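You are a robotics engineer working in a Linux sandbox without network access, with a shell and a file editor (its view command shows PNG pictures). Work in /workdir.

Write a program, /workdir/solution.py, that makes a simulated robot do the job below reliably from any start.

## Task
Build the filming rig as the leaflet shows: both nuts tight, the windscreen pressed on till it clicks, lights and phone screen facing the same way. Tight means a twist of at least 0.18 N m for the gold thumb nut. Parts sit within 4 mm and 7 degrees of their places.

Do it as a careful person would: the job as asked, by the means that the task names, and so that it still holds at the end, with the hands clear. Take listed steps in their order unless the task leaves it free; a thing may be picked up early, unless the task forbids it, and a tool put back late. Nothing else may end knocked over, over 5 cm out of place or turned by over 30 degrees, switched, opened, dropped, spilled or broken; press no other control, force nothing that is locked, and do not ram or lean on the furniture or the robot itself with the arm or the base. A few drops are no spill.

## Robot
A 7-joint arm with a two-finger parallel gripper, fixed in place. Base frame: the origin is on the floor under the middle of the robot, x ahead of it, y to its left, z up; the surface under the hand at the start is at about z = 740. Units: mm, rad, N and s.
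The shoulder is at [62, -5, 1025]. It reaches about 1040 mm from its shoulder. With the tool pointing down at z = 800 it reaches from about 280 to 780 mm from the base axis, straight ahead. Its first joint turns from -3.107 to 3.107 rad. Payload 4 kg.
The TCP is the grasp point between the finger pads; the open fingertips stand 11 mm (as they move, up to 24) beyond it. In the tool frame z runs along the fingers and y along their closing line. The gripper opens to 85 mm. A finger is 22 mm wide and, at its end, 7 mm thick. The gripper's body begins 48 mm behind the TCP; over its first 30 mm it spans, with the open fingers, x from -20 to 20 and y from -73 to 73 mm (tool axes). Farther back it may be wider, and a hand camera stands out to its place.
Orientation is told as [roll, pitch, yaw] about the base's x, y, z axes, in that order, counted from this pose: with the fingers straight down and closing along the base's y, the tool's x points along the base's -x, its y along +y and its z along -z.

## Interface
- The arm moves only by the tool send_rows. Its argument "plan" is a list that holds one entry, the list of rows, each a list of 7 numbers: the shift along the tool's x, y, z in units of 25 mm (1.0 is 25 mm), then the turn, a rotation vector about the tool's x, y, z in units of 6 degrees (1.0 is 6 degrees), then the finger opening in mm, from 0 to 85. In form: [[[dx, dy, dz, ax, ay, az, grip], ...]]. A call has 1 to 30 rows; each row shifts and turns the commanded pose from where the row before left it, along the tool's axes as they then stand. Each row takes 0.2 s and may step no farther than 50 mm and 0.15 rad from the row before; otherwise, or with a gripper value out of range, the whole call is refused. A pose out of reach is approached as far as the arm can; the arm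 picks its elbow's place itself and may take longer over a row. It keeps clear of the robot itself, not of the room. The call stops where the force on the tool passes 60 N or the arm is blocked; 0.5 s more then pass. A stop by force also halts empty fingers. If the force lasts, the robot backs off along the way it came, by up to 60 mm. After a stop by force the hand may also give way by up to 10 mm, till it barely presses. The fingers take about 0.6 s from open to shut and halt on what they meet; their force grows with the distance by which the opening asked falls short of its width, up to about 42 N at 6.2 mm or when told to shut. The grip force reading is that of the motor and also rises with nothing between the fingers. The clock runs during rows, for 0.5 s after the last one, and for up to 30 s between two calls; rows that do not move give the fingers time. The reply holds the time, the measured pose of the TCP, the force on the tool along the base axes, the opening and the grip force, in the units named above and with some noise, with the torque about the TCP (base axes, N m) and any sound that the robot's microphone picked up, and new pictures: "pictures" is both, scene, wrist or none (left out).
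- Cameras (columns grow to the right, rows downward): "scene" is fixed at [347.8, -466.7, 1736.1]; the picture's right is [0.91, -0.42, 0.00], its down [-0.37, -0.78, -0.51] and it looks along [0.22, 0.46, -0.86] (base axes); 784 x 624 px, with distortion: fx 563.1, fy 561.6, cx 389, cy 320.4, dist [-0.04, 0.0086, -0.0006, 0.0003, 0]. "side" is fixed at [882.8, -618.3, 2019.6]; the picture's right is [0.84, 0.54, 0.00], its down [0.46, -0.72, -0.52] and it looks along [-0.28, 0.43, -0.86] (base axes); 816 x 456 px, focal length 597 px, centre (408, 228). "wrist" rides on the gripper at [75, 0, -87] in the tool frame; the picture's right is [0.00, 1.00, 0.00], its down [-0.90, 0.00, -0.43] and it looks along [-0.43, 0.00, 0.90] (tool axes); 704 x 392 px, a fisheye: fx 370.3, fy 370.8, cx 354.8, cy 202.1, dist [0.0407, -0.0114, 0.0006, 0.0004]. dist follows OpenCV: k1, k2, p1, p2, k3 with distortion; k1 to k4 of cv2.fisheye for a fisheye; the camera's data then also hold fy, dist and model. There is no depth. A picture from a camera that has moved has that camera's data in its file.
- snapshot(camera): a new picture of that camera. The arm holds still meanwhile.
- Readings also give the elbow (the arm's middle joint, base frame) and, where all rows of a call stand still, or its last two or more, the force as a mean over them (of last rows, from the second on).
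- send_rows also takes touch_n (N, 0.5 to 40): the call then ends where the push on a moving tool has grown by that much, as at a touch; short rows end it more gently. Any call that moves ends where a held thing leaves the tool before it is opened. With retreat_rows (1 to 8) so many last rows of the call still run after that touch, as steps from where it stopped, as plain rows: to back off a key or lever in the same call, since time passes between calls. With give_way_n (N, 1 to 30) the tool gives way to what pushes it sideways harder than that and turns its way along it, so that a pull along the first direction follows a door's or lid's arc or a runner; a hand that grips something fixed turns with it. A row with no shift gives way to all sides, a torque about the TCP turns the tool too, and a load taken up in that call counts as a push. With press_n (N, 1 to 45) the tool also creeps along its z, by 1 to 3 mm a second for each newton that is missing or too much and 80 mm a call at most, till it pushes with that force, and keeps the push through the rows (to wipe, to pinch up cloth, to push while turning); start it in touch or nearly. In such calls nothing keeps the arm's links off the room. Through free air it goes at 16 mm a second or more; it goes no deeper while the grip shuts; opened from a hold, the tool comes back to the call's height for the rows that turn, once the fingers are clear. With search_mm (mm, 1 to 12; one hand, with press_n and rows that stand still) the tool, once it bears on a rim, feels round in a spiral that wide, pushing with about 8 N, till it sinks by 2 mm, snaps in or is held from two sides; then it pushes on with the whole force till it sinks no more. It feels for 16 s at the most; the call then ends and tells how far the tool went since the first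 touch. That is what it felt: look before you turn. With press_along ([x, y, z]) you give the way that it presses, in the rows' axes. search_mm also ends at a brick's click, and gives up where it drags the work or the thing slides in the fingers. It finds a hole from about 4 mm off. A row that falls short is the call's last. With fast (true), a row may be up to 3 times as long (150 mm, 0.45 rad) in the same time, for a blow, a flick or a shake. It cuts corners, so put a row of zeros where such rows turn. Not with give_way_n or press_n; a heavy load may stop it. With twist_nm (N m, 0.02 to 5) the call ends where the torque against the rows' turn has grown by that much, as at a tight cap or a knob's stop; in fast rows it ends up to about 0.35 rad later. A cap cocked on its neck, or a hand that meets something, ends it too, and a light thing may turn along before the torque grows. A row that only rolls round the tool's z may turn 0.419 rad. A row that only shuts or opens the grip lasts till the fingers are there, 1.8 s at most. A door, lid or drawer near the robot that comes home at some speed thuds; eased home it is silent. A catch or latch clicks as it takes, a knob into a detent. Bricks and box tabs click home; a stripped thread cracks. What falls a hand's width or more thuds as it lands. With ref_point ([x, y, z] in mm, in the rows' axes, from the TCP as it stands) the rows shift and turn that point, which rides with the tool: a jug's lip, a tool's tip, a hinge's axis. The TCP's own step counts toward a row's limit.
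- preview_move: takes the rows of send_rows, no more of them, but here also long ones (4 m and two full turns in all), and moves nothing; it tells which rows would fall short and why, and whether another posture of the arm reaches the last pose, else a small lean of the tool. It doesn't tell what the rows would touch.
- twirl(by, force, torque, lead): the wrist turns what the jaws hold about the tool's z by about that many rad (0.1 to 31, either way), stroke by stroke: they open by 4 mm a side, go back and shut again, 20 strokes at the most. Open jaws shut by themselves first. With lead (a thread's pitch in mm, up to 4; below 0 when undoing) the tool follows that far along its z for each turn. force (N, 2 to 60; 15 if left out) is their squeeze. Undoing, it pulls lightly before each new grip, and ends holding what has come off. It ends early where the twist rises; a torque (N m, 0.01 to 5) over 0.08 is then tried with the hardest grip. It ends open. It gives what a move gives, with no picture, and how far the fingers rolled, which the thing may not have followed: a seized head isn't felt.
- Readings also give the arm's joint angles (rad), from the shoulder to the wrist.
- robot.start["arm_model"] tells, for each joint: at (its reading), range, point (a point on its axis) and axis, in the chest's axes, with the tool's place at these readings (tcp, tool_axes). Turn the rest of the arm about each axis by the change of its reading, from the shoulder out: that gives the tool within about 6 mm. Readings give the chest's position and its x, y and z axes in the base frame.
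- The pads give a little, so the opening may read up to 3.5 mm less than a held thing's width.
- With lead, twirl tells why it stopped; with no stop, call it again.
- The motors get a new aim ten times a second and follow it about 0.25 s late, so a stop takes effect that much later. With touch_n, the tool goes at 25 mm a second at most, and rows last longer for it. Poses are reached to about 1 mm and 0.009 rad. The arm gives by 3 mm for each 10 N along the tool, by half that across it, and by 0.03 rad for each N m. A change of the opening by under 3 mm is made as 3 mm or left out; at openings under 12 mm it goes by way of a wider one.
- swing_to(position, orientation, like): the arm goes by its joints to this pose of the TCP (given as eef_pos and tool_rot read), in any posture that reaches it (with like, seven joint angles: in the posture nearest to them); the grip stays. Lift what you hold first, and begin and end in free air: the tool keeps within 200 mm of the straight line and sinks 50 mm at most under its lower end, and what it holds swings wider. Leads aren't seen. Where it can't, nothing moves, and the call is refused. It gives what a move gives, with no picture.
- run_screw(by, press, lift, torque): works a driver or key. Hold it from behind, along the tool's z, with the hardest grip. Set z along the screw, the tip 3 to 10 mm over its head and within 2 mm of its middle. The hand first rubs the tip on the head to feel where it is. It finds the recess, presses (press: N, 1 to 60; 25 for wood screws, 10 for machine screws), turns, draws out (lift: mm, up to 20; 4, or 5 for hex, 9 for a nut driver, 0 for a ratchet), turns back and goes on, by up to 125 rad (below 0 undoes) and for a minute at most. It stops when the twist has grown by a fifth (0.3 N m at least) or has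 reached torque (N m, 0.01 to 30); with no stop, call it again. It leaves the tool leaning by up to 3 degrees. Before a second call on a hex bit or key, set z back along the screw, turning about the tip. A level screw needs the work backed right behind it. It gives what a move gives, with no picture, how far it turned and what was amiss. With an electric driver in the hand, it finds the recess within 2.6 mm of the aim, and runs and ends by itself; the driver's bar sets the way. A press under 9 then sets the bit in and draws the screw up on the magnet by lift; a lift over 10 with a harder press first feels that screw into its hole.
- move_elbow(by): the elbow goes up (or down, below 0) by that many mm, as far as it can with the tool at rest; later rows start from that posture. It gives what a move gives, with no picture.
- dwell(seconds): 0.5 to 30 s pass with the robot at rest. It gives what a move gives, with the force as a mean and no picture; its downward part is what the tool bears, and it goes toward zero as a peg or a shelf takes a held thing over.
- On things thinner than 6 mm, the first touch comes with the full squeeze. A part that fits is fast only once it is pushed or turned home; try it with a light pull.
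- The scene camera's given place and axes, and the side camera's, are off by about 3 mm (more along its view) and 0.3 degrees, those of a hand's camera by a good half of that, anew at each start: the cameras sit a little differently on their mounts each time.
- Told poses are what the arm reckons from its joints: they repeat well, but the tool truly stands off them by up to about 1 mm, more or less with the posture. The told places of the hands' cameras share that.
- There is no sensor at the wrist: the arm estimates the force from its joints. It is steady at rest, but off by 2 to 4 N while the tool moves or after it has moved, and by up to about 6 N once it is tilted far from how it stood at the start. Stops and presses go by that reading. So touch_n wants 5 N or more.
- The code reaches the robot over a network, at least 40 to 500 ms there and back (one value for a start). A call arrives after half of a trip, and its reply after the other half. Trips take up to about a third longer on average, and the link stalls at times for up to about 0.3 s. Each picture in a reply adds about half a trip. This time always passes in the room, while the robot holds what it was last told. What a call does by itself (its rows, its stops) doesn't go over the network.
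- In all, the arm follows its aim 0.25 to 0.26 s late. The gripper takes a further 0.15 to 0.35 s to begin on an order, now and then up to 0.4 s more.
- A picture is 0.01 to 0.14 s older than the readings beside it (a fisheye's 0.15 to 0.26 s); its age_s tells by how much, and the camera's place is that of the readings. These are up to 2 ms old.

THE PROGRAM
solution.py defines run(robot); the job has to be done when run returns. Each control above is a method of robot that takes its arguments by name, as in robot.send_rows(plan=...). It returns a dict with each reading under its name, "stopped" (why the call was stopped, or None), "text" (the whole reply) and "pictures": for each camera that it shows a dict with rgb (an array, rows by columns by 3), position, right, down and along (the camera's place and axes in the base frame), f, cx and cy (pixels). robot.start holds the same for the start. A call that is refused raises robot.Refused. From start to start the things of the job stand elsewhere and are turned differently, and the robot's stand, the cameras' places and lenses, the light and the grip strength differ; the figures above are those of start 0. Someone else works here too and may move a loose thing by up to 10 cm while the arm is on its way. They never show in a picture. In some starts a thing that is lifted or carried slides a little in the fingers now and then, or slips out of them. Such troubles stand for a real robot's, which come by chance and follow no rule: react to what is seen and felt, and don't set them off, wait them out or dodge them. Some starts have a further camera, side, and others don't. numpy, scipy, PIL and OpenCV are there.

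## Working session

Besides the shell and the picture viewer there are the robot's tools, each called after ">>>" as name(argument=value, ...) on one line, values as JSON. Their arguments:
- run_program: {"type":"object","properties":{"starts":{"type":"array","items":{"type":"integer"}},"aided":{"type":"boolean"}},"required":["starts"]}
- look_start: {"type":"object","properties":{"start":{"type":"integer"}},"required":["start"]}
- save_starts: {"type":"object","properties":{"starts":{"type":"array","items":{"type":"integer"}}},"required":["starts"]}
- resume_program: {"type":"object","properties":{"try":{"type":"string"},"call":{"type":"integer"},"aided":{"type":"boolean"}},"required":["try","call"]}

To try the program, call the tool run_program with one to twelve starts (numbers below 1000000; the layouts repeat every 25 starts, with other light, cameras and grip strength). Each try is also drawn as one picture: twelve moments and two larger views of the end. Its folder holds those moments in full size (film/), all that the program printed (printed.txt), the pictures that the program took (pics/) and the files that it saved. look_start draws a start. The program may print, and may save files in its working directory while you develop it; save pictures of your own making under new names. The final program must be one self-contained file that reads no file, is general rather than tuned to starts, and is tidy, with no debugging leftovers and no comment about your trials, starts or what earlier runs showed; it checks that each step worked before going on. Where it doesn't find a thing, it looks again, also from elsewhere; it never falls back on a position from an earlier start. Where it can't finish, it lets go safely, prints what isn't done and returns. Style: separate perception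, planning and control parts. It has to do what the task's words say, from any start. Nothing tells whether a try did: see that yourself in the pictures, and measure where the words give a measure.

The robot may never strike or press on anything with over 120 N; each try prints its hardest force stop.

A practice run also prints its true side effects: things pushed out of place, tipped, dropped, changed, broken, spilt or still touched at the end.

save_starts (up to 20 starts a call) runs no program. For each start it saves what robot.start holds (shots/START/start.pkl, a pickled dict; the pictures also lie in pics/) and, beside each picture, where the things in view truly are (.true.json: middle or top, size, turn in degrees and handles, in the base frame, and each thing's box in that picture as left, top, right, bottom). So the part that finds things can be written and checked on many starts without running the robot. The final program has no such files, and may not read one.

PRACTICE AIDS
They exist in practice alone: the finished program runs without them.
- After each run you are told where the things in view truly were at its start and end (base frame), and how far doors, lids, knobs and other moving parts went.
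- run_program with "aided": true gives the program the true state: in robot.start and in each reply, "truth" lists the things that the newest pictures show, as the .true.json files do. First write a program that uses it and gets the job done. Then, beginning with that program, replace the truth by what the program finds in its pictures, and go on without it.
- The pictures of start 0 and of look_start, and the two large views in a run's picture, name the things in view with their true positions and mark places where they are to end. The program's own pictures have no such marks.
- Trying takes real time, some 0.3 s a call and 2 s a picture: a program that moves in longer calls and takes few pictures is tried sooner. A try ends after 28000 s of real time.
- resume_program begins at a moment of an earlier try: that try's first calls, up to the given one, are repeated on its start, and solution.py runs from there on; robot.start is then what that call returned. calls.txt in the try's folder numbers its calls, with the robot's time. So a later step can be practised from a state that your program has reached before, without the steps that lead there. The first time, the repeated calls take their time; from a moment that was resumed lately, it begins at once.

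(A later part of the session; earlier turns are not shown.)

```bash
cd /workdir; cat src/40_finding.py src/90_job.py
```

```text
# =====================================================================================
# Perception: finding things
# =====================================================================================

LYING = springs((30, 30, 0.4), (0.002, 0.002, 0.5))
LOOSE = springs(15, 0.3)
STORED = springs((3, 3, 0.6), (0.02, 0.02, 0.04))


class Field:
    """Views laid over one another on level planes: edges and colours add up in the plane where they truly lie."""

    def __init__(self, views, low, high, cell, known):
        self.views, self.low, self.cell = views, np.asarray(low[:2], float), cell
        self.shape = tuple(4 * np.ceil((high[:2] - self.low) / (4 * cell)).astype(int))
        self.usable, self.tones, self.levels = [], [], {}
        for view in views:
            usable = 1 - np.maximum(view.hand_mask(), view.silhouette(known, 1))
            self.usable.append(np.pad(usable[3:-3, 3:-3], 3))
            blur = 0.4 * cell * view.focal[0] / (view.eye[2] - TABLE_Z)
            self.tones.append(cv2.GaussianBlur(view.tones(), (0, 0), blur))

    def places(self, cells):
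        return self.low + (np.asarray(cells) + 0.5) * self.cell

    def average(self, z, images, convert=lambda image: image):
        blocks = np.stack(np.meshgrid(*(np.arange(1.5, n, 4) for n in self.shape), indexing='ij'), -1)
        points = np.dstack([self.places(blocks), np.full(blocks.shape[:2], z)])
        total, count = 0, 0.25
        for view, usable, image in zip(self.views, self.usable, images):
            steep = (view.eye[2] - z) / norm(points - view.eye)
            grid = cv2.resize(np.dstack([view.project(points), steep]).astype(np.float32), self.shape[::-1])
            pixels = np.ascontiguousarray(grid[..., :2])
            weight = cv2.remap(usable, pixels, None, cv2.INTER_NEAREST) * np.maximum(grid[..., 2], 0)
            flat = cv2.remap(image, pixels, None, cv2.INTER_LINEAR, borderMode=cv2.BORDER_REPLICATE)
            total, count = total + weight * convert(flat), count + weight
        return total / count

    def edges(self, z):
        if z not in self.levels:
            sharp = self.average(z, self.tones, edge_directions)
            soft = cv2.GaussianBlur(np.dstack([sharp.real, sharp.imag]).astype(np.float32), (3, 3), 0.7)
            self.levels[z] = soft.view(np.complex64).ravel()
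        return self.levels[z]

    def colour(self, name, z):
        return self.average(z, [view.likeness(name).astype(np.float32) for view in self.views])


def edge_directions(tones):
    """Edges as complex numbers: the angle is twice that of the gradient, the size nears 1 for a clear edge."""
    gradient = (cv2.Sobel(tones, -1, 0, 1) + 1j * cv2.Sobel(tones, -1, 1, 0)) / 8
    doubled = gradient[..., 0] ** 2 + gradient[..., 1] ** 2 + gradient[..., 2] ** 2
    return doubled / (np.abs(doubled) + 9)


def level_lines(kind, frame, count=90):
    """Samples of the nearly level lines that a thing shows from above: points, directions and weights."""
    eyes = [(TABLE_Z + 450) * Z + 200 * heading(a) for a in spread(0, 2 * math.pi, 1.3)]
    seen = [kind.shape.contours(apply(inv(frame), eye)) for eye in eyes]
    points, along, weight = (np.concatenate([s[i] for s in seen]) for i in (0, 1, 3))
    along = along @ frame[:3, :3].T
    weight = weight * (np.abs(along[:, 2]) < 0.85)
    bearing = np.rint(np.arctan2(along[:, 1], along[:, 0]) / (math.pi / 4)).astype(int) % 4
    weight /= np.sqrt(np.bincount(bearing, weight)[bearing] + 1)
    chosen = np.random.default_rng(0).choice(len(points), count, p=weight / weight.sum())
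    return apply(frame, points[chosen]), along[chosen]


def top_patch(kind, frame):
    """The main colour that a thing shows from above, and samples of where it has it."""
    top = kind.normals @ frame[2, :3] > 0.5
    names, counts = np.unique(kind.paint[top], return_counts=True)
    colour = names[(counts * (names != 'any')).argmax()]
    skin = apply(frame, kind.skin[top & (kind.paint == colour)])
    return colour, skin[np.random.default_rng(0).integers(len(skin), size=30)]


def lying_guesses(kind, frame, plane, allowed):
    """Shifts and turns a thing, which rests at the origin, over the field; yields where its lines and colour agree best."""
    points, along = level_lines(kind, frame)
    levels = TABLE_Z + 2.5 * plane.cell * np.rint((points[:, 2] - TABLE_Z) / (2.5 * plane.cell))
    colour, patch = top_patch(kind, frame)
    tint = plane.colour(colour, patch[:, 2].mean())
    radius = int(norm(np.vstack([points, patch])[:, :2]).max() / plane.cell) + 2
    cells = np.mgrid[radius:plane.shape[0] - radius, radius:plane.shape[1] - radius].reshape(2, -1).T
    cells = cells[cells.sum(1) % 2 == 0]
    busy = np.abs(plane.edges(np.sort(levels)[len(levels) // 2])).reshape(plane.shape)
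    for sign, reach in ((tint, radius // 2), (busy, radius)):
        cells = cells[cv2.dilate(sign, np.ones((2 * reach + 1,) * 2, np.uint8))[tuple(cells.T)] > 0.2]
    cells = cells[allowed(plane.places(cells))]
    if not len(cells):
        return
    flat = cells @ (plane.shape[1], 1)
    span = 2 * math.pi / (kind.turns or 1e3) if abs(frame[2, 2]) > 0.99 else 2 * math.pi
    yaws = spread(0, span, min(0.2, 1.7 / radius))
    scores = np.zeros((len(yaws), len(cells)), np.float32)
    for score, yaw in zip(scores, yaws):
        rot = turn(yaw * Z)[:2, :2]
        lines, spots = (np.rint(p[:, :2] @ rot.T / plane.cell).astype(int) @ (plane.shape[1], 1) for p in (points, patch))
        wanted = (-np.exp(-2j * (np.arctan2(along[:, 1], along[:, 0]) + yaw))).astype(np.complex64)
        for z in np.unique(levels):
            score += (wanted[levels == z] @ plane.edges(z).take(lines[levels == z, None] + flat)).real
        score *= tint.take(spots[:, None] + flat).mean(0) / len(points)
    for _ in range(60):
        row, column = np.unravel_index(scores.argmax(), scores.shape)
        yield scores[row, column], pose((*plane.places(cells[column]), 0), turn(yaws[row] * Z)) @ frame
        apart = np.abs((yaws - yaws[row] + span / 2) % span - span / 2)
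        scores[np.ix_(apart < 0.5, norm(cells - cells[column]) < max(4, 0.15 * radius))] = -1


def colour_agreement(kind, frame, views, others):
    """How well the visible surface has its colours (0..1); each colour counts about alike."""
    found = {}
    pick = np.random.default_rng(0).permutation(len(kind.skin))[:500]
    skin, normals, paint = kind.skin[pick], kind.normals[pick], kind.paint[pick]
    for view in views:
        eye = apply(inv(frame), view.eye)
        seen = (unit(eye - skin) * normals).sum(1) > 0.25
        seen[seen] = view.shows(apply(frame, skin[seen]), others)
        if seen.any():
            seen[seen] = ~kind.shape.solids.crossed(eye, skin[seen] + 1.5 * normals[seen]).any(1)
        for colour in np.unique(paint[seen]):
            pixels = view.project(apply(frame, skin[seen & (paint == colour)]))
            found.setdefault(colour, []).extend(lookup(view.likeness(colour), pixels).astype(float))
    weights = [math.sqrt(len(values)) for values in found.values()]
    return float(np.average([np.mean(v) for v in found.values()], weights=weights)) if found else 0.0


def best_views(kind, frame, views, others, count):
    points = apply(frame, kind.skin[::max(1, len(kind.skin) // 25)])
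    worth = [view.shows(points, others).mean() / norm(points.mean(0) - view.eye) for view in views]
    return [views[i] for i in np.argsort(worth)[::-1][:count] if worth[i] > 0]


def examine(kind, frame, views, others, stiffness, reaches=(6, 4, 2.5, 2), anchor=None, middle=None):
    """Fits a thing from a guessed pose on, and rates the result by its edges and colours."""
    others = others.near(apply(frame, kind.middle), kind.radius + 150)
    views = best_views(kind, frame, views, others, 8 if kind.radius > 250 else 4)
    fit = fit_pose(kind.shape, frame, views, stiffness, reaches, others, anchor, middle)
    fit.colour = colour_agreement(kind, fit.frame, views, others)
    return fit


def polished(kind, fit, views, others, stiffness, nudge=4.0):
    """A line may have caught the edge beside its own: tries again from poses close by, as long as that helps."""
    for _ in range(3):
        frame, rot = fit.frame, fit.frame[:3, :3]
        lengthwise = unit(rot[:, (kind.size * norm(rot[:2].T)).argmax()] * (1, 1, 0))
        ways = [far * way for way in (lengthwise, np.cross(Z, lengthwise)) for far in ((1, 2.5, 4) if kind.large else (1,))]
        starts = [shifted(frame, side * nudge * way) for way in ways for side in (1, -1)]
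        starts += [turned_about(frame, side * 1.5 * nudge / kind.radius * Z, apply(frame, kind.middle)) for side in (1, -1)]
        before = rating(fit)
        fit = max([fit] + [examine(kind, start, views, others, stiffness, (5, 4, 3, 2), frame) for start in starts], key=rating)
        if rating(fit) < before + 0.03:
            break
    return fit


def can_lie(kind, frame, others, play, propped):
    """Whether a thing could lie at this frame, within this play: it is not in the other solids,
    and if it is propped up, it is against one of them and not in the table."""
    points = apply(frame, np.vstack([kind.skin[::3], kind.shape.solids.centre]))
    gap = others.near(apply(frame, kind.middle), kind.radius + 2 * play).distances(points).min(initial=math.inf)
    return gap > -play and (not propped or (gap < 2 * play and points[:, 2].min() > TABLE_Z - play))


def right_way_up(kind, fit, views, others, bias=0.0):
    """Turns a fit end over end if the part's marks show that; `bias` is the evidence that it takes."""
    def evidence(frame):
        seen = fit_pose(marks, frame, views, springs(0.3 if kind is NUT else 1, 0.01), (2, 2), others)
        return (seen.score - 0.3) * seen.amount + 0.5 * frame[2, 2]

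    if kind not in MARKS or not fit.amount:
        return fit
    axis, marks = MARKS[kind]
    flipped = turned_about(fit.frame, math.pi * fit.frame[:3, :3] @ axis, apply(fit.frame, kind.middle))
    return replace(fit, frame=flipped) if evidence(flipped) > evidence(fit.frame) + bias else fit


def search(kind, plane, others, allowed, propped=False):
    """The best fit of a thing that lies somewhere in the field: on the table, or propped up by something."""
    downs = kind.downs + kind.perches
    rests = [kind.resting(down) for down in downs]
    if propped:
        rests = [shifted(frame, 20 * Z) for frame in rests]
        rests += [kind.resting(turn(swing_between(-Z, unit(down))) @ (slope * way - Z)) for down in downs
                  for way in (X, Y, -X, -Y) for slope in ((0.3,) if len(kind.downs) > 2 else (0.3, 0.75))]
    guesses = [itertools.islice((guess for guess in lying_guesses(kind, rest, plane, allowed)
                                 if can_lie(kind, guess[1], others, 9 if propped else 6, propped)), 10) for rest in rests]
    ranked = sorted(((score * 0.95 ** rank, frame) for some in guesses for rank, (score, frame) in enumerate(some)),
                    key=lambda guess: -guess[0])
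    fits, stiffness = [], LOOSE if propped else LYING
    for score, frame in ranked[:30 if propped else 14]:
        if score > 0.35 * ranked[0][0]:
            reach = 2 * plane.cell * max(v.focal[0] / norm(v.eye - frame[:3, 3]) for v in plane.views)
            fit = examine(kind, frame, plane.views, others, stiffness, (max(reach, 5), max(reach / 2, 4), 3, 2, 2))
            if can_lie(kind, fit.frame, others, 4, propped):
                fits.append(fit)
    better = [polished(kind, fit, plane.views, others, stiffness) for fit in sorted(fits, key=rating)[-2:]]
    fits += [fit for fit in better if can_lie(kind, fit.frame, others, 5, propped)]
    return right_way_up(kind, max(fits, key=rating, default=Fit(np.eye(4))), plane.views, others)


def calibrate_fixed(view, things):
    """How a fixed camera truly sits against its told place: it must see the things where they have been found."""
    shape = Shape(4)
    for thing in things:
        shape.join(thing.kind.shape, thing.frame)
    fit = fit_pose(shape, np.eye(4), [view], springs(4, 0.005), (9, 7, 5, 4, 3, 2, 2), middle=view.eye)
    return inv(fit.frame @ view.told) @ view.told


def calibrate(views, things=()):
    """How the hand camera truly sits against its told place: the finger pads must be where the hand has them,
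    and the things (which are refitted) must be at the same place in all views."""
    ties = [springs(2.0, 0.005)] + [springs((30, 30, 0.7), (0.0005, 0.0005, 0.5))] * len(things)
    strain = np.zeros((len(ties), 6))
    for reach in (4, 3, 2, 2) if things else (9, 6, 4, 3, 2):
        found = []
        for view in views:
            error = inv(view.told) @ view.frame
            strain[0] = *error[:3, 3], *rotvec_of(error[:3, :3])
            seen = [match_edges(view, finger_shape(view.opening), view.tool, reach, own_hand=True)]
            seen += [match_edges(view, thing.kind.shape, thing.frame, reach) for thing in things]
            for index, m in enumerate(seen):
                if m:
                    columns = np.zeros((len(m.gap), len(ties), 6))
                    columns[:, 0] = -(twist_columns(m, view.eye).reshape(-1, 3) @ view.frame[:3, :3]).reshape(-1, 6)
                    if index:
                        columns[:, index] = twist_columns(m, things[index - 1].frame[:3, 3])
                    found.append((columns.reshape(len(m.gap), -1), m.gap, m.weight * m.trust * (1 if index else 0.2)))
        step = robust_step(*map(np.concatenate, zip(*found)), 0.4 * reach, block_diag(*ties), strain.ravel())[0]
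        strain += step.reshape(-1, 6)
        for thing, twist in zip(things, step.reshape(-1, 6)[1:]):
            thing.frame = twisted(thing.frame, twist, thing.frame[:3, 3])
        for view in views:
            view.correct(pose(strain[0, :3], turn(strain[0, 3:])))
    return pose(strain[0, :3], turn(strain[0, 3:]))


# =====================================================================================
# The job
# =====================================================================================

MOST_SETBACKS, MOST_TRIES = 18, 20


class Job:
    """Works through the leaflet, and recovers from what goes wrong on the way."""

    def __init__(self, robot):
        self.worker = Worker(robot)
        self.troubles = (Setback, robot.Refused)
        self.tries = dict.fromkeys(SEATS, 0)
        self.drags = 0
        self.first_base_frame = self.last_put_aside = None

    @property
    def world(self):
        return self.worker.world

    def run(self):
        self.worker.first_survey()
        if not self.world.all(BASE):
            print('Not done: the base of the rig was not found, so nothing was built.')
            return
        self.first_base_frame = self.world.the(BASE).frame
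        self.persist(self.make_room, 5)
        self.persist(self.build, MOST_SETBACKS)
        self.withdraw()
        left = ', '.join(f'{seat.kind.name} (step {seat.panel})' for seat in self.world.open_seats())
        print(f'Not done: these parts are not fitted: {left}.' if left else 'The rig is built.')

    def persist(self, stage, most_setbacks):
        for count in range(most_setbacks):
            try:
                self.recover(after_setback=count > 0)
                stage()
                return
            except self.troubles as trouble:
                print(f'Setback: {trouble}.')

    def recover(self, after_setback):
        """Empties the hand, and makes sure of where things are."""
        worker = self.worker
        if worker.load:
            self.put_aside(worker.load)
        unexplained = after_setback and not worker.lost
        worker.find_lost()
        if unexplained or self.world.lacks_parts():
            worker.review()
        if unexplained or any(thing.seat and not thing.checked for thing in self.world.things):
            check_rig(worker)

    def put_aside(self, load):
        """A part that cannot stand is hard to take up once it lies flat, so it first gets a try at a berth."""
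        kind = load.thing.kind
        berths = [] if kind.stands or load is self.last_put_aside else block_targets(self.world, kind)
        target, self.last_put_aside = best_target(Space(self.world), kind, load.grasp, berths), load
        if target:
            Fitting(self.worker, target).run()
        else:
            self.worker.lay_down()

    def make_room(self):
        """Settles which way the rig faces, and moves what would be in its way or hard to get at beside it."""
        base = self.world.the(BASE)
        while not self.world.lacks_parts():
            facing, drag, awkward = plan_site(self.world, self.first_base_frame, 3 * 4 ** self.drags)
            if not drag:
                base.frame = base.frame @ facing
                for thing in awkward:
                    self.stand_aside(thing)
                return
            self.drags += 1
            self.worker.drag_base(drag)

    def stand_aside(self, thing):
        for _ in range(3):
            transfer = plan_transfer(self.world, thing)
            if not transfer or self.carry_out(thing, transfer):
                return

    def carry_out(self, thing, transfer):
        """Gives False if things have been moved, so that the transfer must be planned anew."""
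        if not self.worker.take(thing, transfer.grasp):
            return False
        if transfer.target.seat:
            Fitting(self.worker, transfer.target).run()
        else:
            self.worker.lay_down(transfer.target)
        return True

    def build(self):
        while self.world.open_seats():
            panel = self.world.open_seats()[0].panel
            seats = [seat for seat in self.world.open_seats() if seat.panel == panel and self.tries[seat] < MOST_TRIES]
            if not seats:
                return
            self.advance(sorted(seats, key=lambda seat: self.tries[seat] // 5))
        check_rig(self.worker)

    def advance(self, seats):
        """Brings a part nearer to the first of these seats for which there is a way."""
        for seat in seats:
            pinned = self.tries[seat] > 3 or any(map(is_stored, self.world.loose(seat.kind)))
            for caution in (1.0, 0.4) if pinned else (1.0,):
                self.world.caution = caution
                thing, transfer = plan_step(self.world, seat)
                if transfer:
                    self.tries[seat] += 1
                    self.carry_out(thing, transfer)
                    return
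        for seat in seats:
            self.tries[seat] += 3
            for thing in self.world.loose(seat.kind):
                shove = None if is_stored(thing) else plan_shove(self.world, thing)
                if shove:
                    self.worker.shove(thing, shove)
                    return
        raise Setback(f'no way was found to take the {seats[0].kind.name}')

    def withdraw(self):
        """Sets down what is still held, and takes the hand up clear of everything."""
        worker = self.worker
        for _ in range(3):
            with contextlib.suppress(*self.troubles):
                if worker.load:
                    worker.set_down_by_touch()
        high = raised(worker.arm.aim, TABLE_Z + 330)
        if high is not None:
            with contextlib.suppress(*self.troubles):
                worker.try_travel(high)


def run(robot):
    Job(robot).run()
```

```bash
cd /workdir; cat src/65_steps.py
```

```text
# =====================================================================================
# Planning: the steps of the build
# =====================================================================================

REGRASP, FAILED = 3.5, 100.0
DRAG_LEVER, DRAG_GRIP, SHOVE_STAND_OFF = 100.0, 72.0, 70.0


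def seat_targets(world, seat):
    """The poses, all equally right, that the part may have in its seat."""
    return [Target(frame, seat) for frame in seat.kind.alike(world.the(seat.host).frame @ pose(seat.place))]


def seat_room(world, seat):
    """How far a part, in its seat and on the way down to it, stays from all that is not part of the rig.
    For a nut, the hand that turns it counts too."""
    space = Space(world, *(t for t in world.things if t.seat or t.kind in (BASE, seat.kind)))
    frames = [target.frame for target in seat_targets(world, seat)]
    if seat.kind is NUT:
        return space.clearance(hand_body(42), *(frame @ pose(26 * Z, FINGERS_DOWN) for frame in frames))
    return space.clearance(part_body(seat.kind), *(shifted(frames[0], up * Z) for up in range(0, 70, 14)))


def pressing_pose(world, thing):
    """The tool's pose and the fingers' opening with which the fingertips touch a seated part's top.
    Its height is reckoned from the table's, which is known better than the camera sees it."""
    kind, opening, space = thing.kind, 20 if thing.kind is MOUNT else 0, Space(world, thing)
    top = kind.skin[norm(kind.skin[:, :2]) < 17, 2].max() + TABLE_Z - world.the(BASE).frame[2, 3]
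    tools = [thing.frame @ pose((top + tip_reach(opening)) * Z, turn(yaw * Z) @ FINGERS_DOWN)
             for yaw in np.arange(4) * math.pi / 2]
    return min(tools, key=lambda tool: strain_along(shifted(tool, (HOVER + thing.seat.entry) * Z), tool)
               + crowding(space.clearance(hand_body(opening), tool))), opening


def topmost(world, thing):
    """The part through which a part of the rig can be pressed down."""
    over = [rider for rider in world.riders(thing) if norm(rider.frame[:2, 3] - thing.frame[:2, 3]) < 10]
    return max([thing] + over, key=lambda part: part.frame[2, 3])


def room_round(solids, places):
    """How far each of these places on the table is from anything that stands beside or over it."""
    return np.min([solids.distances(places * (1, 1, 0) + (TABLE_Z + z) * Z).min(1) for z in (10, 70, 130)], axis=0)


def free_places(world, thing, count=3):
    """Roomy places on the table, within easy reach and away from where the bar will be."""
    places = np.array([SHOULDER * (1, 1, 0) + far * heading(a) + TABLE_Z * Z
                       for far in range(320, 650, 25) for a in spread(-2, 2, 0.06)])
    places = places[world.inset(places) > 45 + thing.kind.radius]
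    solids = Solids.union([world.solids(thing), BAR.shape.solids.moved(world.the(BASE).frame)])
    room = room_round(solids, places) - thing.kind.radius
    worth = np.where(room > 8, np.minimum(room, 90) - 0.15 * np.abs(norm(places[:, :2] - SHOULDER[:2]) - 470), -np.inf)
    found = []
    while len(found) < count and np.isfinite(worth.max(initial=-np.inf)):
        found.append(places[worth.argmax()])
        worth[norm(places - found[-1]) < 110] = -np.inf
    return found


def resting_poses(kind, down, place):
    return [kind.resting(down, place, yaw) for yaw in spread(0, 2 * math.pi, math.pi / 4)]


def relays(world, thing, frames, onward, bound):
    """Those of the poses on the table from which the thing can go on to one of the onward targets."""
    found = []
    for frame in frames:
        second = TransferPlanner(*world.with_moved(thing, frame)).best(onward, bound - REGRASP)
        if second:
            rolls = [0] if thing.kind.turns or tilt_of(frame) < 0.1 else spread(0, 2 * math.pi, math.pi / 6)
            found += [Target(frame @ pose(rot=turn(a * Z)), cost=second.cost + REGRASP) for a in rolls]
            bound = min(bound, second.cost + REGRASP + 2)
    return found


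def turned_targets(world, berth, quarters):
    return [Target(world.the(berth.host).frame @ pose(berth.place, turn(q * math.pi / 2 * Z)), berth) for q in quarters]


def block_targets(world, kind):
    """The poses in which a flat part can go back into the block that it came from."""
    return [target for stored, block_kind, place in STORES if stored is kind for block in world.all(block_kind)
            if norm(apply(block.frame, np.array(place)) - world.origins[kind]) < 8
            for target in turned_targets(world, Seat(0, kind, block_kind, place, 18, 7, 0),
                                         range(4) if block_kind is PEG_BLOCK else (1, 3))]


def berth_targets(world, seat):
    """Where a part that cannot stand can be stuck upright, to be taken anew:
    turned another way in its own seat, or in its block."""
    pegged = seat.kind in (RING_LIGHT, POP_SHIELD)
    quarters = [q for q in (1, 2, 3) if (pegged if q % 2 else seat.kind.turns == 1)]
    return turned_targets(world, replace(seat, panel=0), quarters) + block_targets(world, seat.kind)


def plan_transfer(world, thing, seat=None):
    """The next transfer that brings a thing toward its seat, or (without one) toward standing at a free place.
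    Where that takes more than one grasp, the thing is first stood up or laid down handier."""
    kind, planner = thing.kind, TransferPlanner(world, thing)
    onward = seat_targets(world, seat) if seat else []
    best = planner.best(onward)
    if is_stored(thing) or (best and best.cost < REGRASP + 1.5) or not planner.can_take():
        return best
    places = free_places(world, thing)
    for rank, place in enumerate(places if kind.stands else []):
        frames = resting_poses(kind, kind.downs[0], place)
        standing = (relays(world, thing, frames, onward[:kind.turns or 12], FAILED) if seat
                    else [Target(frame, cost=REGRASP) for frame in frames])
        onward += [replace(target, cost=target.cost + 0.2 * rank) for target in standing]
    for berth in berth_targets(world, seat) if seat and not kind.stands else []:
        onward += [replace(berth, cost=relay.cost + 5) for relay in relays(world, thing, [berth.frame], onward[:kind.turns], FAILED)]
    best = planner.best(onward)
    lying = sorted(kind.downs[kind.stands:], key=lambda down: thing.frame[2, :3] @ unit(down))
    for down, place in itertools.product(lying, places):
        bound = best.cost if best else FAILED
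        if bound < 2 * REGRASP + 3:
            break
        better = planner.best(relays(world, thing, resting_poses(kind, down, place), onward, bound), bound)
        if better or best:
            return better or best
    return best


def plan_parking(world, thing, grasp):
    """Where a held part can be set down: best standing at a free place, else lying, else where it lay.
    What cannot stand may be left at a slant, from which it sinks onto its face."""
    kind = thing.kind
    targets = [] if is_stored(thing) else [Target(thing.frame, cost=5)]
    slants = (0,) if kind.stands else (0, 0.3, 0.6, 1.0, 1.6)
    for place, down, slant in itertools.product(free_places(world, thing), kind.downs, slants):
        cost = 0 if kind.stands and down is kind.downs[0] else 3 + 3 * slant
        targets += [Target(frame, cost=cost) for some in resting_poses(kind, unit(down) - slant * Z, place)
                    for frame in (kind.alike(some) if not kind.turns else [some])]
    return best_target(Space(world, thing), kind, grasp, targets)


@dataclass
class Shove:
    """The shut fingertips move a thing over the table: they push it from behind, or press on its top and draw it along."""
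    start: np.ndarray      # the tool's pose before it moves the thing
    shift: np.ndarray
    on_top: bool

    @property
    def path(self):
        end = shifted(self.start, self.shift)
        return [backed(self.start, SHOVE_STAND_OFF), self.start, end, backed(end, SHOVE_STAND_OFF)]


def top_spots(thing, way):
    """Level places on a flat thing's top, from its middle forward."""
    skin = apply(thing.frame, thing.kind.skin)
    for ahead in range(0, round(thing.kind.radius), 10):
        spot = thing.middle + ahead * way
        tops = [skin[norm((skin - spot - 8 * side)[:, :2]) < 6, 2].max(initial=0) for side in (X, Y, -X, -Y)]
        if TABLE_Z < min(tops) and max(tops) < min(min(tops) + 2.5, TABLE_Z + 25):
            yield np.append(spot[:2], max(tops))


def shoving_stands(world, thing, way):
    """Yields the tool poses at which the fingertips can begin to move a thing this way, and whether they are on top."""
    body, space, own = hand_body(0), Space(world, thing), Space(World(world.table, [thing]))
    behind = [np.append((thing.middle - back * way)[:2], TABLE_Z + 1.8) for back in range(10, round(thing.kind.radius) + 60, 5)]
    on_top = [spot + 4 * Z for spot in top_spots(thing, way)]
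    leans = [(0, 0)] + list(itertools.product((25, 45, 57, 66), (0, 90, -90, 180, 45, -45, 135, -135)))
    for (tilt, toward), quarters in itertools.product(leans, range(4)):
        bearing = bearing_of(way) + toward * DEG
        rot = turn(tilt * DEG * heading(bearing - math.pi / 2)) @ turn((bearing + quarters * math.pi / 2) * Z) @ FINGERS_DOWN
        points = body.points @ rot.T
        tip = points[points[:, 2] < points[:, 2].min() + 0.5].mean(0)
        if norm(tip) > 35 or posture(pose(thing.middle - tip, rot)) is None:
            continue
        pushing = (pose(spot - tip, rot) for spot in behind)
        pushing = (tool for tool in pushing
                   if own.clearance(body, *(backed(tool, d) for d in range(0, 61, 15)), enough=3, ample=4) > 3)
        for tool, pressing in [*((pose(spot - tip, rot), True) for spot in on_top),
                               *((tool, False) for tool in itertools.islice(pushing, 1))]:
            if space.clearance(body, *(backed(tool, d) for d in np.linspace(0, SHOVE_STAND_OFF, 7)), enough=1, ample=2) > 1:
                yield tool, pressing


def has_room(space, shove):
    path = shove.path
    tools = [blend(a, b, share) for a, b in zip(path[1:], path[2:]) for share in np.linspace(1, 0, 8, endpoint=False)]
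    return strain_along(*path) < math.inf and space.clearance(hand_body(0), *tools, enough=1, ample=2) > 1


def plan_shove(world, thing):
    """How to move a thing that cannot be taken where it lies to a place where it can, or at least farther into the open.
    None if there is no way."""
    space, body = Space(world, thing), part_body(thing.kind).moved(shifted(thing.frame, 2 * Z))
    need = min(space.clearance(body, np.eye(4), enough=-np.inf), 1) - 1.5
    bearings = bearing_of(SHOULDER - thing.middle) + np.array(sorted(range(-180, 180, 15), key=abs)) * DEG
    stands = functools.lru_cache(lambda bearing: list(shoving_stands(world, thing, heading(bearing))))
    best, most = None, room_round(space.solids, thing.middle[None])[0] + 4
    for far, bearing in itertools.product((50, 85, 120, 25), bearings):
        way = heading(bearing)
        end = shifted(thing.frame, far * way)
        if (world.inset(apply(end, thing.kind.skin)).min() < 30
                or space.clearance(body, *(pose(d * way) for d in range(10, far + 11, 10)), enough=need) < need):
            continue
        shoves = (Shove(tool, (far + 6) * way, on_top) for tool, on_top in stands(bearing))
        shove = next((shove for shove in shoves if has_room(space, shove)), None)
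        if shove:
            planner = TransferPlanner(*world.with_moved(thing, end))
            if planner.can_take(3):
                return shove
            worth = room_round(space.solids, thing.middle[None] + far * way)[0] + 1000 * planner.can_take(8)
            if worth > most:
                best, most = shove, worth
    return best


def plan_step(world, seat):
    """The loose thing that gets into the seat most easily, and its next transfer; (None, None) if none does."""
    plans = [(thing, plan_transfer(world, thing, seat)) for thing in world.loose(seat.kind)]
    return min((p for p in plans if p[1]), key=lambda p: p[1].cost, default=(None, None))


def hemmed_in(world, thing, grasp):
    """Whether a thing, or the hand that takes it, passes the rig too narrowly to count on it before the rig stands."""
    rig = Space(world, *(other for other in world.things if not other.seat))
    tool = grasp.tool_at(thing.kind, thing.frame)
    return min(rig.clearance(hand_body(round(grasp.opening)), tool, backed(tool, STAND_OFF / 2), shifted(tool, LIFT * Z)),
               rig.clearance(part_body(thing.kind), shifted(thing.frame, LIFT * Z))) < 3


def rehearse(world, base_frame, bound=math.inf):
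    """What each step of the build would cost with the base at this pose, and which things lie awkwardly for it.
    Ends early once the sum passes the bound."""
    trial, costs, awkward = world.with_moved(world.the(BASE), base_frame)[0], [], []
    for seat in trial.open_seats():
        targets, spare = seat_targets(trial, seat), trial.loose(seat.kind)
        cost, thing = 2 * crowding(seat_room(trial, seat) / 1.5 - 2), spare[0]
        if cost < FAILED:
            limit = FAILED if is_stored(thing) or seat.kind is BAR else REGRASP + 2
            plans = [(TransferPlanner(trial, thing).best(targets, limit), thing) for thing in spare]
            plan, thing = min(plans, key=lambda pair: pair[0].cost if pair[0] else FAILED)
            if not plan and limit < FAILED:
                awkward.append(world.things[trial.things.index(thing)])
                frames = (frame for place in free_places(trial, thing, 2)
                          for frame in resting_poses(thing.kind, thing.kind.downs[0], place)[::3])
                plan = next((relay for frame in frames for relay in relays(trial, thing, [frame], targets, 10)), None)
                cost += 2
            elif plan and is_stored(thing) and hemmed_in(trial, thing, plan.grasp):
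                cost += FAILED / 2
            cost += plan.cost if plan else FAILED
        costs.append(min(cost, FAILED))
        thing.frame, thing.seat = targets[0].frame, seat
        if sum(costs) > bound:
            break
    return costs, awkward


@dataclass
class Drag:
    """The base is drawn along by one post: it slides lengthwise, and turns about its other end."""
    side: int
    angle: float
    slide: float

    def base_at(self, frame, share=1.0):
        pivot = apply(frame, -self.side * DRAG_LEVER * X)
        return turned_about(frame @ pose(share * self.slide * X), share * self.angle * Z, pivot)

    def tools(self, frame, yaw):
        hand = pose((self.side * POST_X, 0, DRAG_GRIP), turn(yaw * Z) @ FINGERS_DOWN)
        return [self.base_at(frame, share) @ hand for share in np.linspace(0, 1, 7)]


def drag_path(world, drag):
    """The tool's poses for a drag, or None if the base or the hand has no room for it."""
    base = world.the(BASE)
    space = Space(world, base)
    frames = [drag.base_at(base.frame, share) for share in (0.3, 0.6, 1, 1.1)]
    if space.clearance(part_body(BASE).moved(pose(6 * Z)), *frames) < 4:
        return None
    paths = [drag.tools(base.frame, yaw) for yaw in (0, math.pi)]
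    paths = [path for path in paths if strain_along(*path) < math.inf and space.clearance(hand_body(40), *path) > 4]
    return min(paths, key=lambda path: strain_along(*path), default=None)


def rig_has_room(world, base_frame):
    trial = world.with_moved(world.the(BASE), base_frame)[0]
    for seat in trial.open_seats():
        if seat_room(trial, seat) < 4:
            return False
        thing = trial.loose(seat.kind)[0]
        thing.frame, thing.seat = seat_targets(trial, seat)[0].frame, seat
    return True


def plan_site(world, first_frame, drag_cost):
    """Chooses which way the rig faces and whether the base is first drawn a little aside, staying near its first pose.
    Gives the turn of the base's frame for that facing, the drag or None, and the things that will lie awkwardly."""
    now = world.the(BASE).frame
    drags = [Drag(side, angle * DEG, slide) for side in (1, -1) for angle in (0, 10, -10, 17, -17, 24, -24)
             for slide in (0, 15, -15, 28, -28, 40, -40) if angle or slide]
    best, bound, workable = None, math.inf, 0
    for drag in [None] + sorted(drags, key=lambda drag: 4 * abs(drag.angle) + 0.03 * abs(drag.slide)):
        frame = drag.base_at(now) if drag else now
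        if drag and (norm(frame[:3, 3] - first_frame[:3, 3]) > 44 or abs(frame[:3, 0] @ first_frame[:3, 1]) > 0.42):
            continue
        for facing in (np.eye(4), HALF_TURN):
            if not drag or (rig_has_room(world, frame @ facing) and drag_path(world, drag)):
                costs, awkward = rehearse(world, frame @ facing, bound)
                cost = sum(costs) + (drag_cost if drag else 0)
                if cost < bound:
                    best, bound = (facing, drag, awkward), cost
                workable += 1 if bound < FAILED / 2 else 0.2
        if bound < 28 or workable >= 5:
            break
    return best
```

```bash
cd /workdir; cat src/55_space.py; cat dev/drop2.py; cat dev/calls.py; ls runs/043_start264
```

```text
# =====================================================================================
# Planning: free space and routes
# =====================================================================================

@dataclass
class Body:
    """Points on something that moves, each with the distance that it has to keep; balls enclose groups of them."""
    points: np.ndarray
    keep: np.ndarray
    ball: np.ndarray       # of each point
    centres: np.ndarray
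    radii: np.ndarray

    @staticmethod
    def of(points, keep):
        ball = np.unique(np.rint(points / 42), axis=0, return_inverse=True)[1].ravel()
        centres = np.array([points[ball == i].mean(0) for i in range(ball.max() + 1)])
        radii = np.zeros(len(centres))
        np.maximum.at(radii, ball, norm(points - centres[ball]) + keep)
        return Body(points, keep, ball, centres, radii)

    def moved(self, frame):
        return replace(self, points=apply(frame, self.points), centres=apply(frame, self.centres))

    def __add__(self, other):
        other = replace(other, ball=other.ball + len(self.radii))
        return Body(*(np.concatenate(pair) for pair in zip(vars(self).values(), vars(other).values())))


@functools.lru_cache(maxsize=None)
def hand_body(opening):
    """The hand in the tool frame; the farther behind the fingertips, the more distance it keeps."""
    fingers, layers = finger_shape(opening), []
    for shape, step in ((fingers, 5), (fingers, 10), (wrist_shape(), 17)):
        points = shape.skin(step)[0]
        layers.append(points[(tip_reach(opening) - points[:, 2] < 37.5) == (step == 5)])
    points = np.vstack(layers)
    return Body.of(points, np.interp(tip_reach(opening) - points[:, 2], (0, 10, 40, 100, 200), (1, 1, 3, 8, 15)))


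@functools.lru_cache(maxsize=None)
def part_body(kind):
    return Body.of(kind.skin, np.ones(len(kind.skin)))


def laden_body(opening, kind, in_hand):
    return hand_body(round(opening)) + part_body(kind).moved(in_hand)


class Space:
    """Tells how freely the hand and its load stand among the things, the table, the walls and the robot."""
    AMPLE = 30.0

    def __init__(self, world, *left_out):
        self.table, self.solids, self.caution = world.table, world.solids(*left_out), world.caution
        reach = (np.abs(self.solids.rot) @ self.solids.half[..., None])[..., 0]
        self.low, self.high = self.solids.centre - reach, self.solids.centre + reach

    def headroom(self, points):
        """How far the points are from the table, the walls round it and the robot's stand."""
        local = (points - self.table[:3, 3]) @ self.table[:3, :3]
        beyond = np.maximum(np.abs(local[:, 0]) - TABLE.size[0] / 2, local[:, 1] - TABLE.size[1] / 2)
        column = np.maximum(np.hypot(*(points[:, :2] - SHOULDER[:2]).T) - 95, points[:, 2] - SHOULDER[2] - 200)
        return np.minimum(np.minimum(points[:, 2] - TABLE_Z, 35 - beyond), column)

    def clearance(self, body, *tools, enough=0.0, ample=AMPLE):
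        """The least room to spare at these tool poses, up to ample; the search ends once it is less than enough.
        The table, the walls and the stand count only where they are too near."""
        least = ample
        for tool in tools:
            centres = apply(tool, body.centres)
            close = (self.headroom(centres) < body.radii)[body.ball]
            overstep = (self.headroom(apply(tool, body.points[close])) - body.keep[close]).min(initial=0)
            least = min(least, overstep) if overstep < 0 else least
            reach = (body.radii + max(least, 0))[:, None]
            near = ((self.low < (centres + reach).max(0)) & (self.high > (centres - reach).min(0))).all(1)
            if least >= enough and near.any():
                pairs = self.solids[near].distances(centres) < reach
                close, solids = pairs.any(1)[body.ball], self.solids[near][pairs.any(0)]
                if len(solids):
                    gaps = solids.distances(apply(tool, body.points[close]))
                    least = min(least, (gaps - self.caution * body.keep[close, None]).min())
            if least < enough:
                break
        return least

    def line_is_free(self, body, start, end):
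        """Whether the straight way keeps clear of everything, or at least no tighter than its ends."""
        need = min(self.clearance(body, start, end, enough=-np.inf, ample=3) - 0.5, 2)
        length = max(norm(end[:3, 3] - start[:3, 3]), 200 * angle_between(start, end), 1)
        tools = [blend(start, end, share) for share in spread(0, 1, 8 / length)]
        return self.clearance(body, *tools, enough=need, ample=3) >= need

    def along_swing(self, body, start, end):
        tools = swing_path(start, end)
        lowest = min((body.points @ tool[2, :3]).min() + tool[2, 3] for tool in tools)
        return min(lowest - TABLE_Z, self.clearance(body, *tools))

    def may_swing(self, body, start, end):
        """Whether a swing by the joints keeps clear of everything and does not sag."""
        heights = [tool[2, 3] for tool in swing_path(start, end)]
        return min(heights) > min(heights[0], heights[-1]) - 40 and self.along_swing(body, start, end) > 6


def swing_path(start, end):
    count = 2 + int(np.abs(end - start) @ (600, 500, 300, 400, 200, 350, 150) / 35)
    return [tool_of(joints) for joints in np.linspace(start, end, count)]


def raised(tool, z):
    """The pose at height z over the tool's; drawn toward a middling distance, or turned, as far as the joints demand."""
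    out = (tool[:3, 3] - WRIST_TO_TCP * tool[:3, 2] - SHOULDER) * (1, 1, 0)
    changes = sorted(itertools.product(range(0, 260, 15), (0, 0.3, -0.3, 0.7, -0.7)), key=lambda c: c[0] + 200 * abs(c[1]))
    poses = (shifted(turned_about(tool, yaw * Z, tool[:3, 3]),
                     max(z - tool[2, 3], 0) * Z + drawn * unit(out) * np.sign(400 - norm(out))) for drawn, yaw in changes)
    return next((high for high in poses if (joints := posture(high)) is not None
                 and (joints[5] < 1.75 or z < SHOULDER[2] + 100)), None)


def climb(space, body, low, high):
    """Poses from low to high: straight if that is free, else by way of a step back or aside."""
    if norm(high[:3, 3] - low[:3, 3]) < 1:
        return [low]
    if space.line_is_free(body, low, high):
        return [low, high]
    ways = [-low[:3, 2], unit(low[:3, 2] * (-1, -1, 0))] + [heading(a) for a in spread(0, 2 * math.pi, 0.8)]
    for far, way in itertools.product((40, 90, 150), ways):
        via = shifted(low, far * way)
        for path in ([low, via, high], [low, via, shifted(via, max(high[2, 3] - via[2, 3], 0) * Z), high]):
            if strain_along(*path[1:]) < math.inf and all(space.line_is_free(body, *leg) for leg in zip(path, path[1:])):
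                return path
    return None


def plan_route(space, body, tool, goal):
    """A way to the goal: poses to rise through, two postures to swing between, poses to sink through; or None."""
    close = norm(goal[:3, 3] - tool[:3, 3]) < 150 and angle_between(tool, goal) < 0.4
    if close and space.line_is_free(body, tool, goal):
        return [goal], None, []
    lower, higher = sorted((tool[2, 3], goal[2, 3]))
    for spare, z in itertools.product((22, 8), [*np.arange(higher, higher + 400, 30), *np.arange(higher - 30, lower, -30)]):
        first, last = raised(tool, z), raised(goal, z)
        if first is None or last is None or space.along_swing(body, posture(first), posture(last)) < spare:
            continue
        up, down = climb(space, body, tool, first), climb(space, body, goal, last)
        if up and down:
            return up[1:], (posture(first), posture(last)), down[-2::-1]
    return None


def survey_stands(bearing, again=False):
    """Tool poses from which the hand camera, taken together, sees all of a table that lies toward the bearing."""
    arcs = (((310, 1160, 22, (-55, -25, 0, 25, 55)), (690, 1170, -8, (45, 15, -15, -45))) if again else
            ((380, 1170, 5, (45, 15, -15, -45)), (615, 1220, 2, (-33, 0, 33))))
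    tools = [camera_stand(SHOULDER * (1, 1, 0) + far * heading(bearing + a * DEG) + z * Z, bearing + a * DEG, lean * DEG)
             for far, z, lean, angles in arcs for a in angles]
    return [tool for tool in tools if posture(tool) is not None]


def stands_over(space, body, place):
    """Tool poses to both sides of a place and well above it, from which the hand camera looks at it."""
    bearing = bearing_of(place - SHOULDER)
    for side in (1, -1):
        aside = place + 85 * side * heading(bearing + math.pi / 2)
        tools = (camera_stand(aside + up * (Z - math.tan(lean * DEG) * heading(bearing)), bearing, lean * DEG)
                 for up in (290, 360, 430) for lean in (-10, 5, -25, 20, 35))
        yield from itertools.islice((t for t in tools if posture(t) is not None
                                     and space.clearance(body, t) > 25), 1)


def showing_stands(world, scene, body, start):
    """Yields tool poses, best first and with a way there and back, at which the scene camera sees a held part
    from close by and nearly along the fingers' closing line."""
    rays = scene.rays(scene.middle + np.array(list(itertools.product((0, -190, 190), (0, -130, 130)))))
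    space, found, used = Space(world), [], []
    for ray, far, slant, roll in itertools.product(rays, range(480, 1150, 80), (12, 25), (0, 30, -30)):
        across, place = unit(np.cross(ray, Z)), scene.eye + far * ray
        closing = turn(slant * DEG * across) @ ray
        approach = turn(roll * DEG * closing) @ np.cross(closing, across)
        cost = 4.5 * far / scene.focal[0] + (slant + abs(roll)) / 30 + max(100 - world.inset(place), 0) / 100
        for side in (1, -1) if place[2] > TABLE_Z + 200 else ():
            tool = pose(place - 50 * approach, np.array([side * np.cross(closing, approach), side * closing, approach]).T)
            found.append((cost + 2 * strain_along(tool), tool))
    for cost, tool in sorted(found, key=lambda pair: pair[0]):
        if (cost < math.inf and all(norm(tool[:3, 3] - place) > 120 for place in used) and space.clearance(body, tool) > 20
                and plan_route(space, body, start, tool) and plan_route(space, body, tool, start)):
            used.append(tool[:3, 3])
            yield tool


def vantages(space, body, tool, thing, others):
    """Poses a little above and beside the tool's from which the camera sees the thing, best first."""
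    points = apply(thing.frame, thing.kind.skin[::max(1, len(thing.kind.skin) // 40)])
    sideways = unit(tool[:3, 1] * (1, 1, 0))
    found = []
    for far, up, side in itertools.product((70, 45, 20), (40, 75, 15), (1, -1)):
        stand = shifted(tool, up * Z + far * side * sideways)
        if (len(found) < 4 and strain_along(stand, tool) < math.inf and space.clearance(body, stand) > 10
                and space.line_is_free(body, stand, tool)):
            hidden = others.crossed(apply(stand, CAMERA_MOUNT[:3, 3]), points).any(1).mean()
            found.append((hidden + 0.03 * len(found), stand))
    return [stand for _, stand in sorted(found, key=lambda pair: pair[0])]
# dev: lets chosen parts fall beside their seats, once each, and forces one shove, to practise the recovery
DROPS, FORCE = None, set()
_insert, _advance = Fitting.insert, Job.advance
def _dropping(f):
    global DROPS
    w = f.worker; rng = np.random.default_rng(int(abs(w.world.the(BASE).frame[0, 3])) + len(DEV['log']))
    if DROPS is None: DROPS = {[FILL_LIGHT, RING_LIGHT, MOUNT][rng.integers(3)], [PHONE, POP_SHIELD][rng.integers(2)], FILTER, WINDSCREEN}
    if f.seat.panel and f.kind in DROPS:
        DROPS.discard(f.kind); FORCE.add(f.kind)
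        for _ in range(20):
            tool = shifted(f.hover(), rng.choice([-1, 1]) * rng.uniform(25, 45) * f.host.frame[:3, 1] * (f.kind is not WINDSCREEN) + rng.normal(0, 12, 3) * (1, 1, 0) + 30 * w.world.the(BASE).frame[:3, 1] * (f.kind is WINDSCREEN))
            if strain_along(tool) < 9 and Space(w.world).clearance(w.body(), tool) > 2 and w.try_travel(tool): break
        w.arm.grip(min(w.arm.opening + 14, 85), rows=6); w.arm.move(backed(w.arm.aim, 30)); note('DROPPED', f.kind.name)
        w.note_slip()
    return _insert(f)
def _forcing(j, seats):
    for k in list(FORCE):
        for t in j.world.loose(k):
            FORCE.discard(k)
            s = None if is_stored(t) else plan_shove(j.world, t)
            note('FORCED', k.name, 'takeable', TransferPlanner(j.world, t).can_take(), bool(s))
            if s: return j.worker.shove(t, s)
    return _advance(j, seats)
Fitting.insert, Job.advance = _dropping, _forcing
import sys,pickle,numpy as np
np.set_printoptions(precision=2,suppress=True,linewidth=200)
L=pickle.load(open(f'/workdir/runs/{sys.argv[1]}/log.pkl','rb'))['log']
known=('time','eef_pos','tool_rot','ft_force','ft_torque','grip_width','grip_force','joint angles','elbow','chest position','chest axes','mean force')
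for spec in sys.argv[2:]:
    a,_,b=spec.partition('-')
    for i in range(int(a),min(int(b or a)+1,len(L))):
        n,k,r=L[i]
        o={x:(np.round(y,2).tolist() if not isinstance(y,str) else y) for x,y in k.items() if x not in('plan','position','orientation','press_along')}
        if 'plan' in k: n='rows%d'%len(k['plan'][0])
        if isinstance(r,str): print(i,n,o,r); continue
        if 'eef_pos' not in r: print(i,n,o,r['text'][:300]); continue
        o.pop('like',0)
        print(i,n,' '.join(f'{x}={y}' for x,y in o.items()),'t',r['time'],r['eef_pos'],'F',r.get('mean force',r['ft_force']),'T',r['ft_torque'],'w',r['grip_width'],'q',np.array(r['joint angles']),' | '.join(l for l in r['text'].split('\n') if l.split(':')[0] not in known and not l.startswith('pic'))[:400])
calls.txt
film
film.png
log.pkl
notes.txt
pics
printed.txt
solution.py
```

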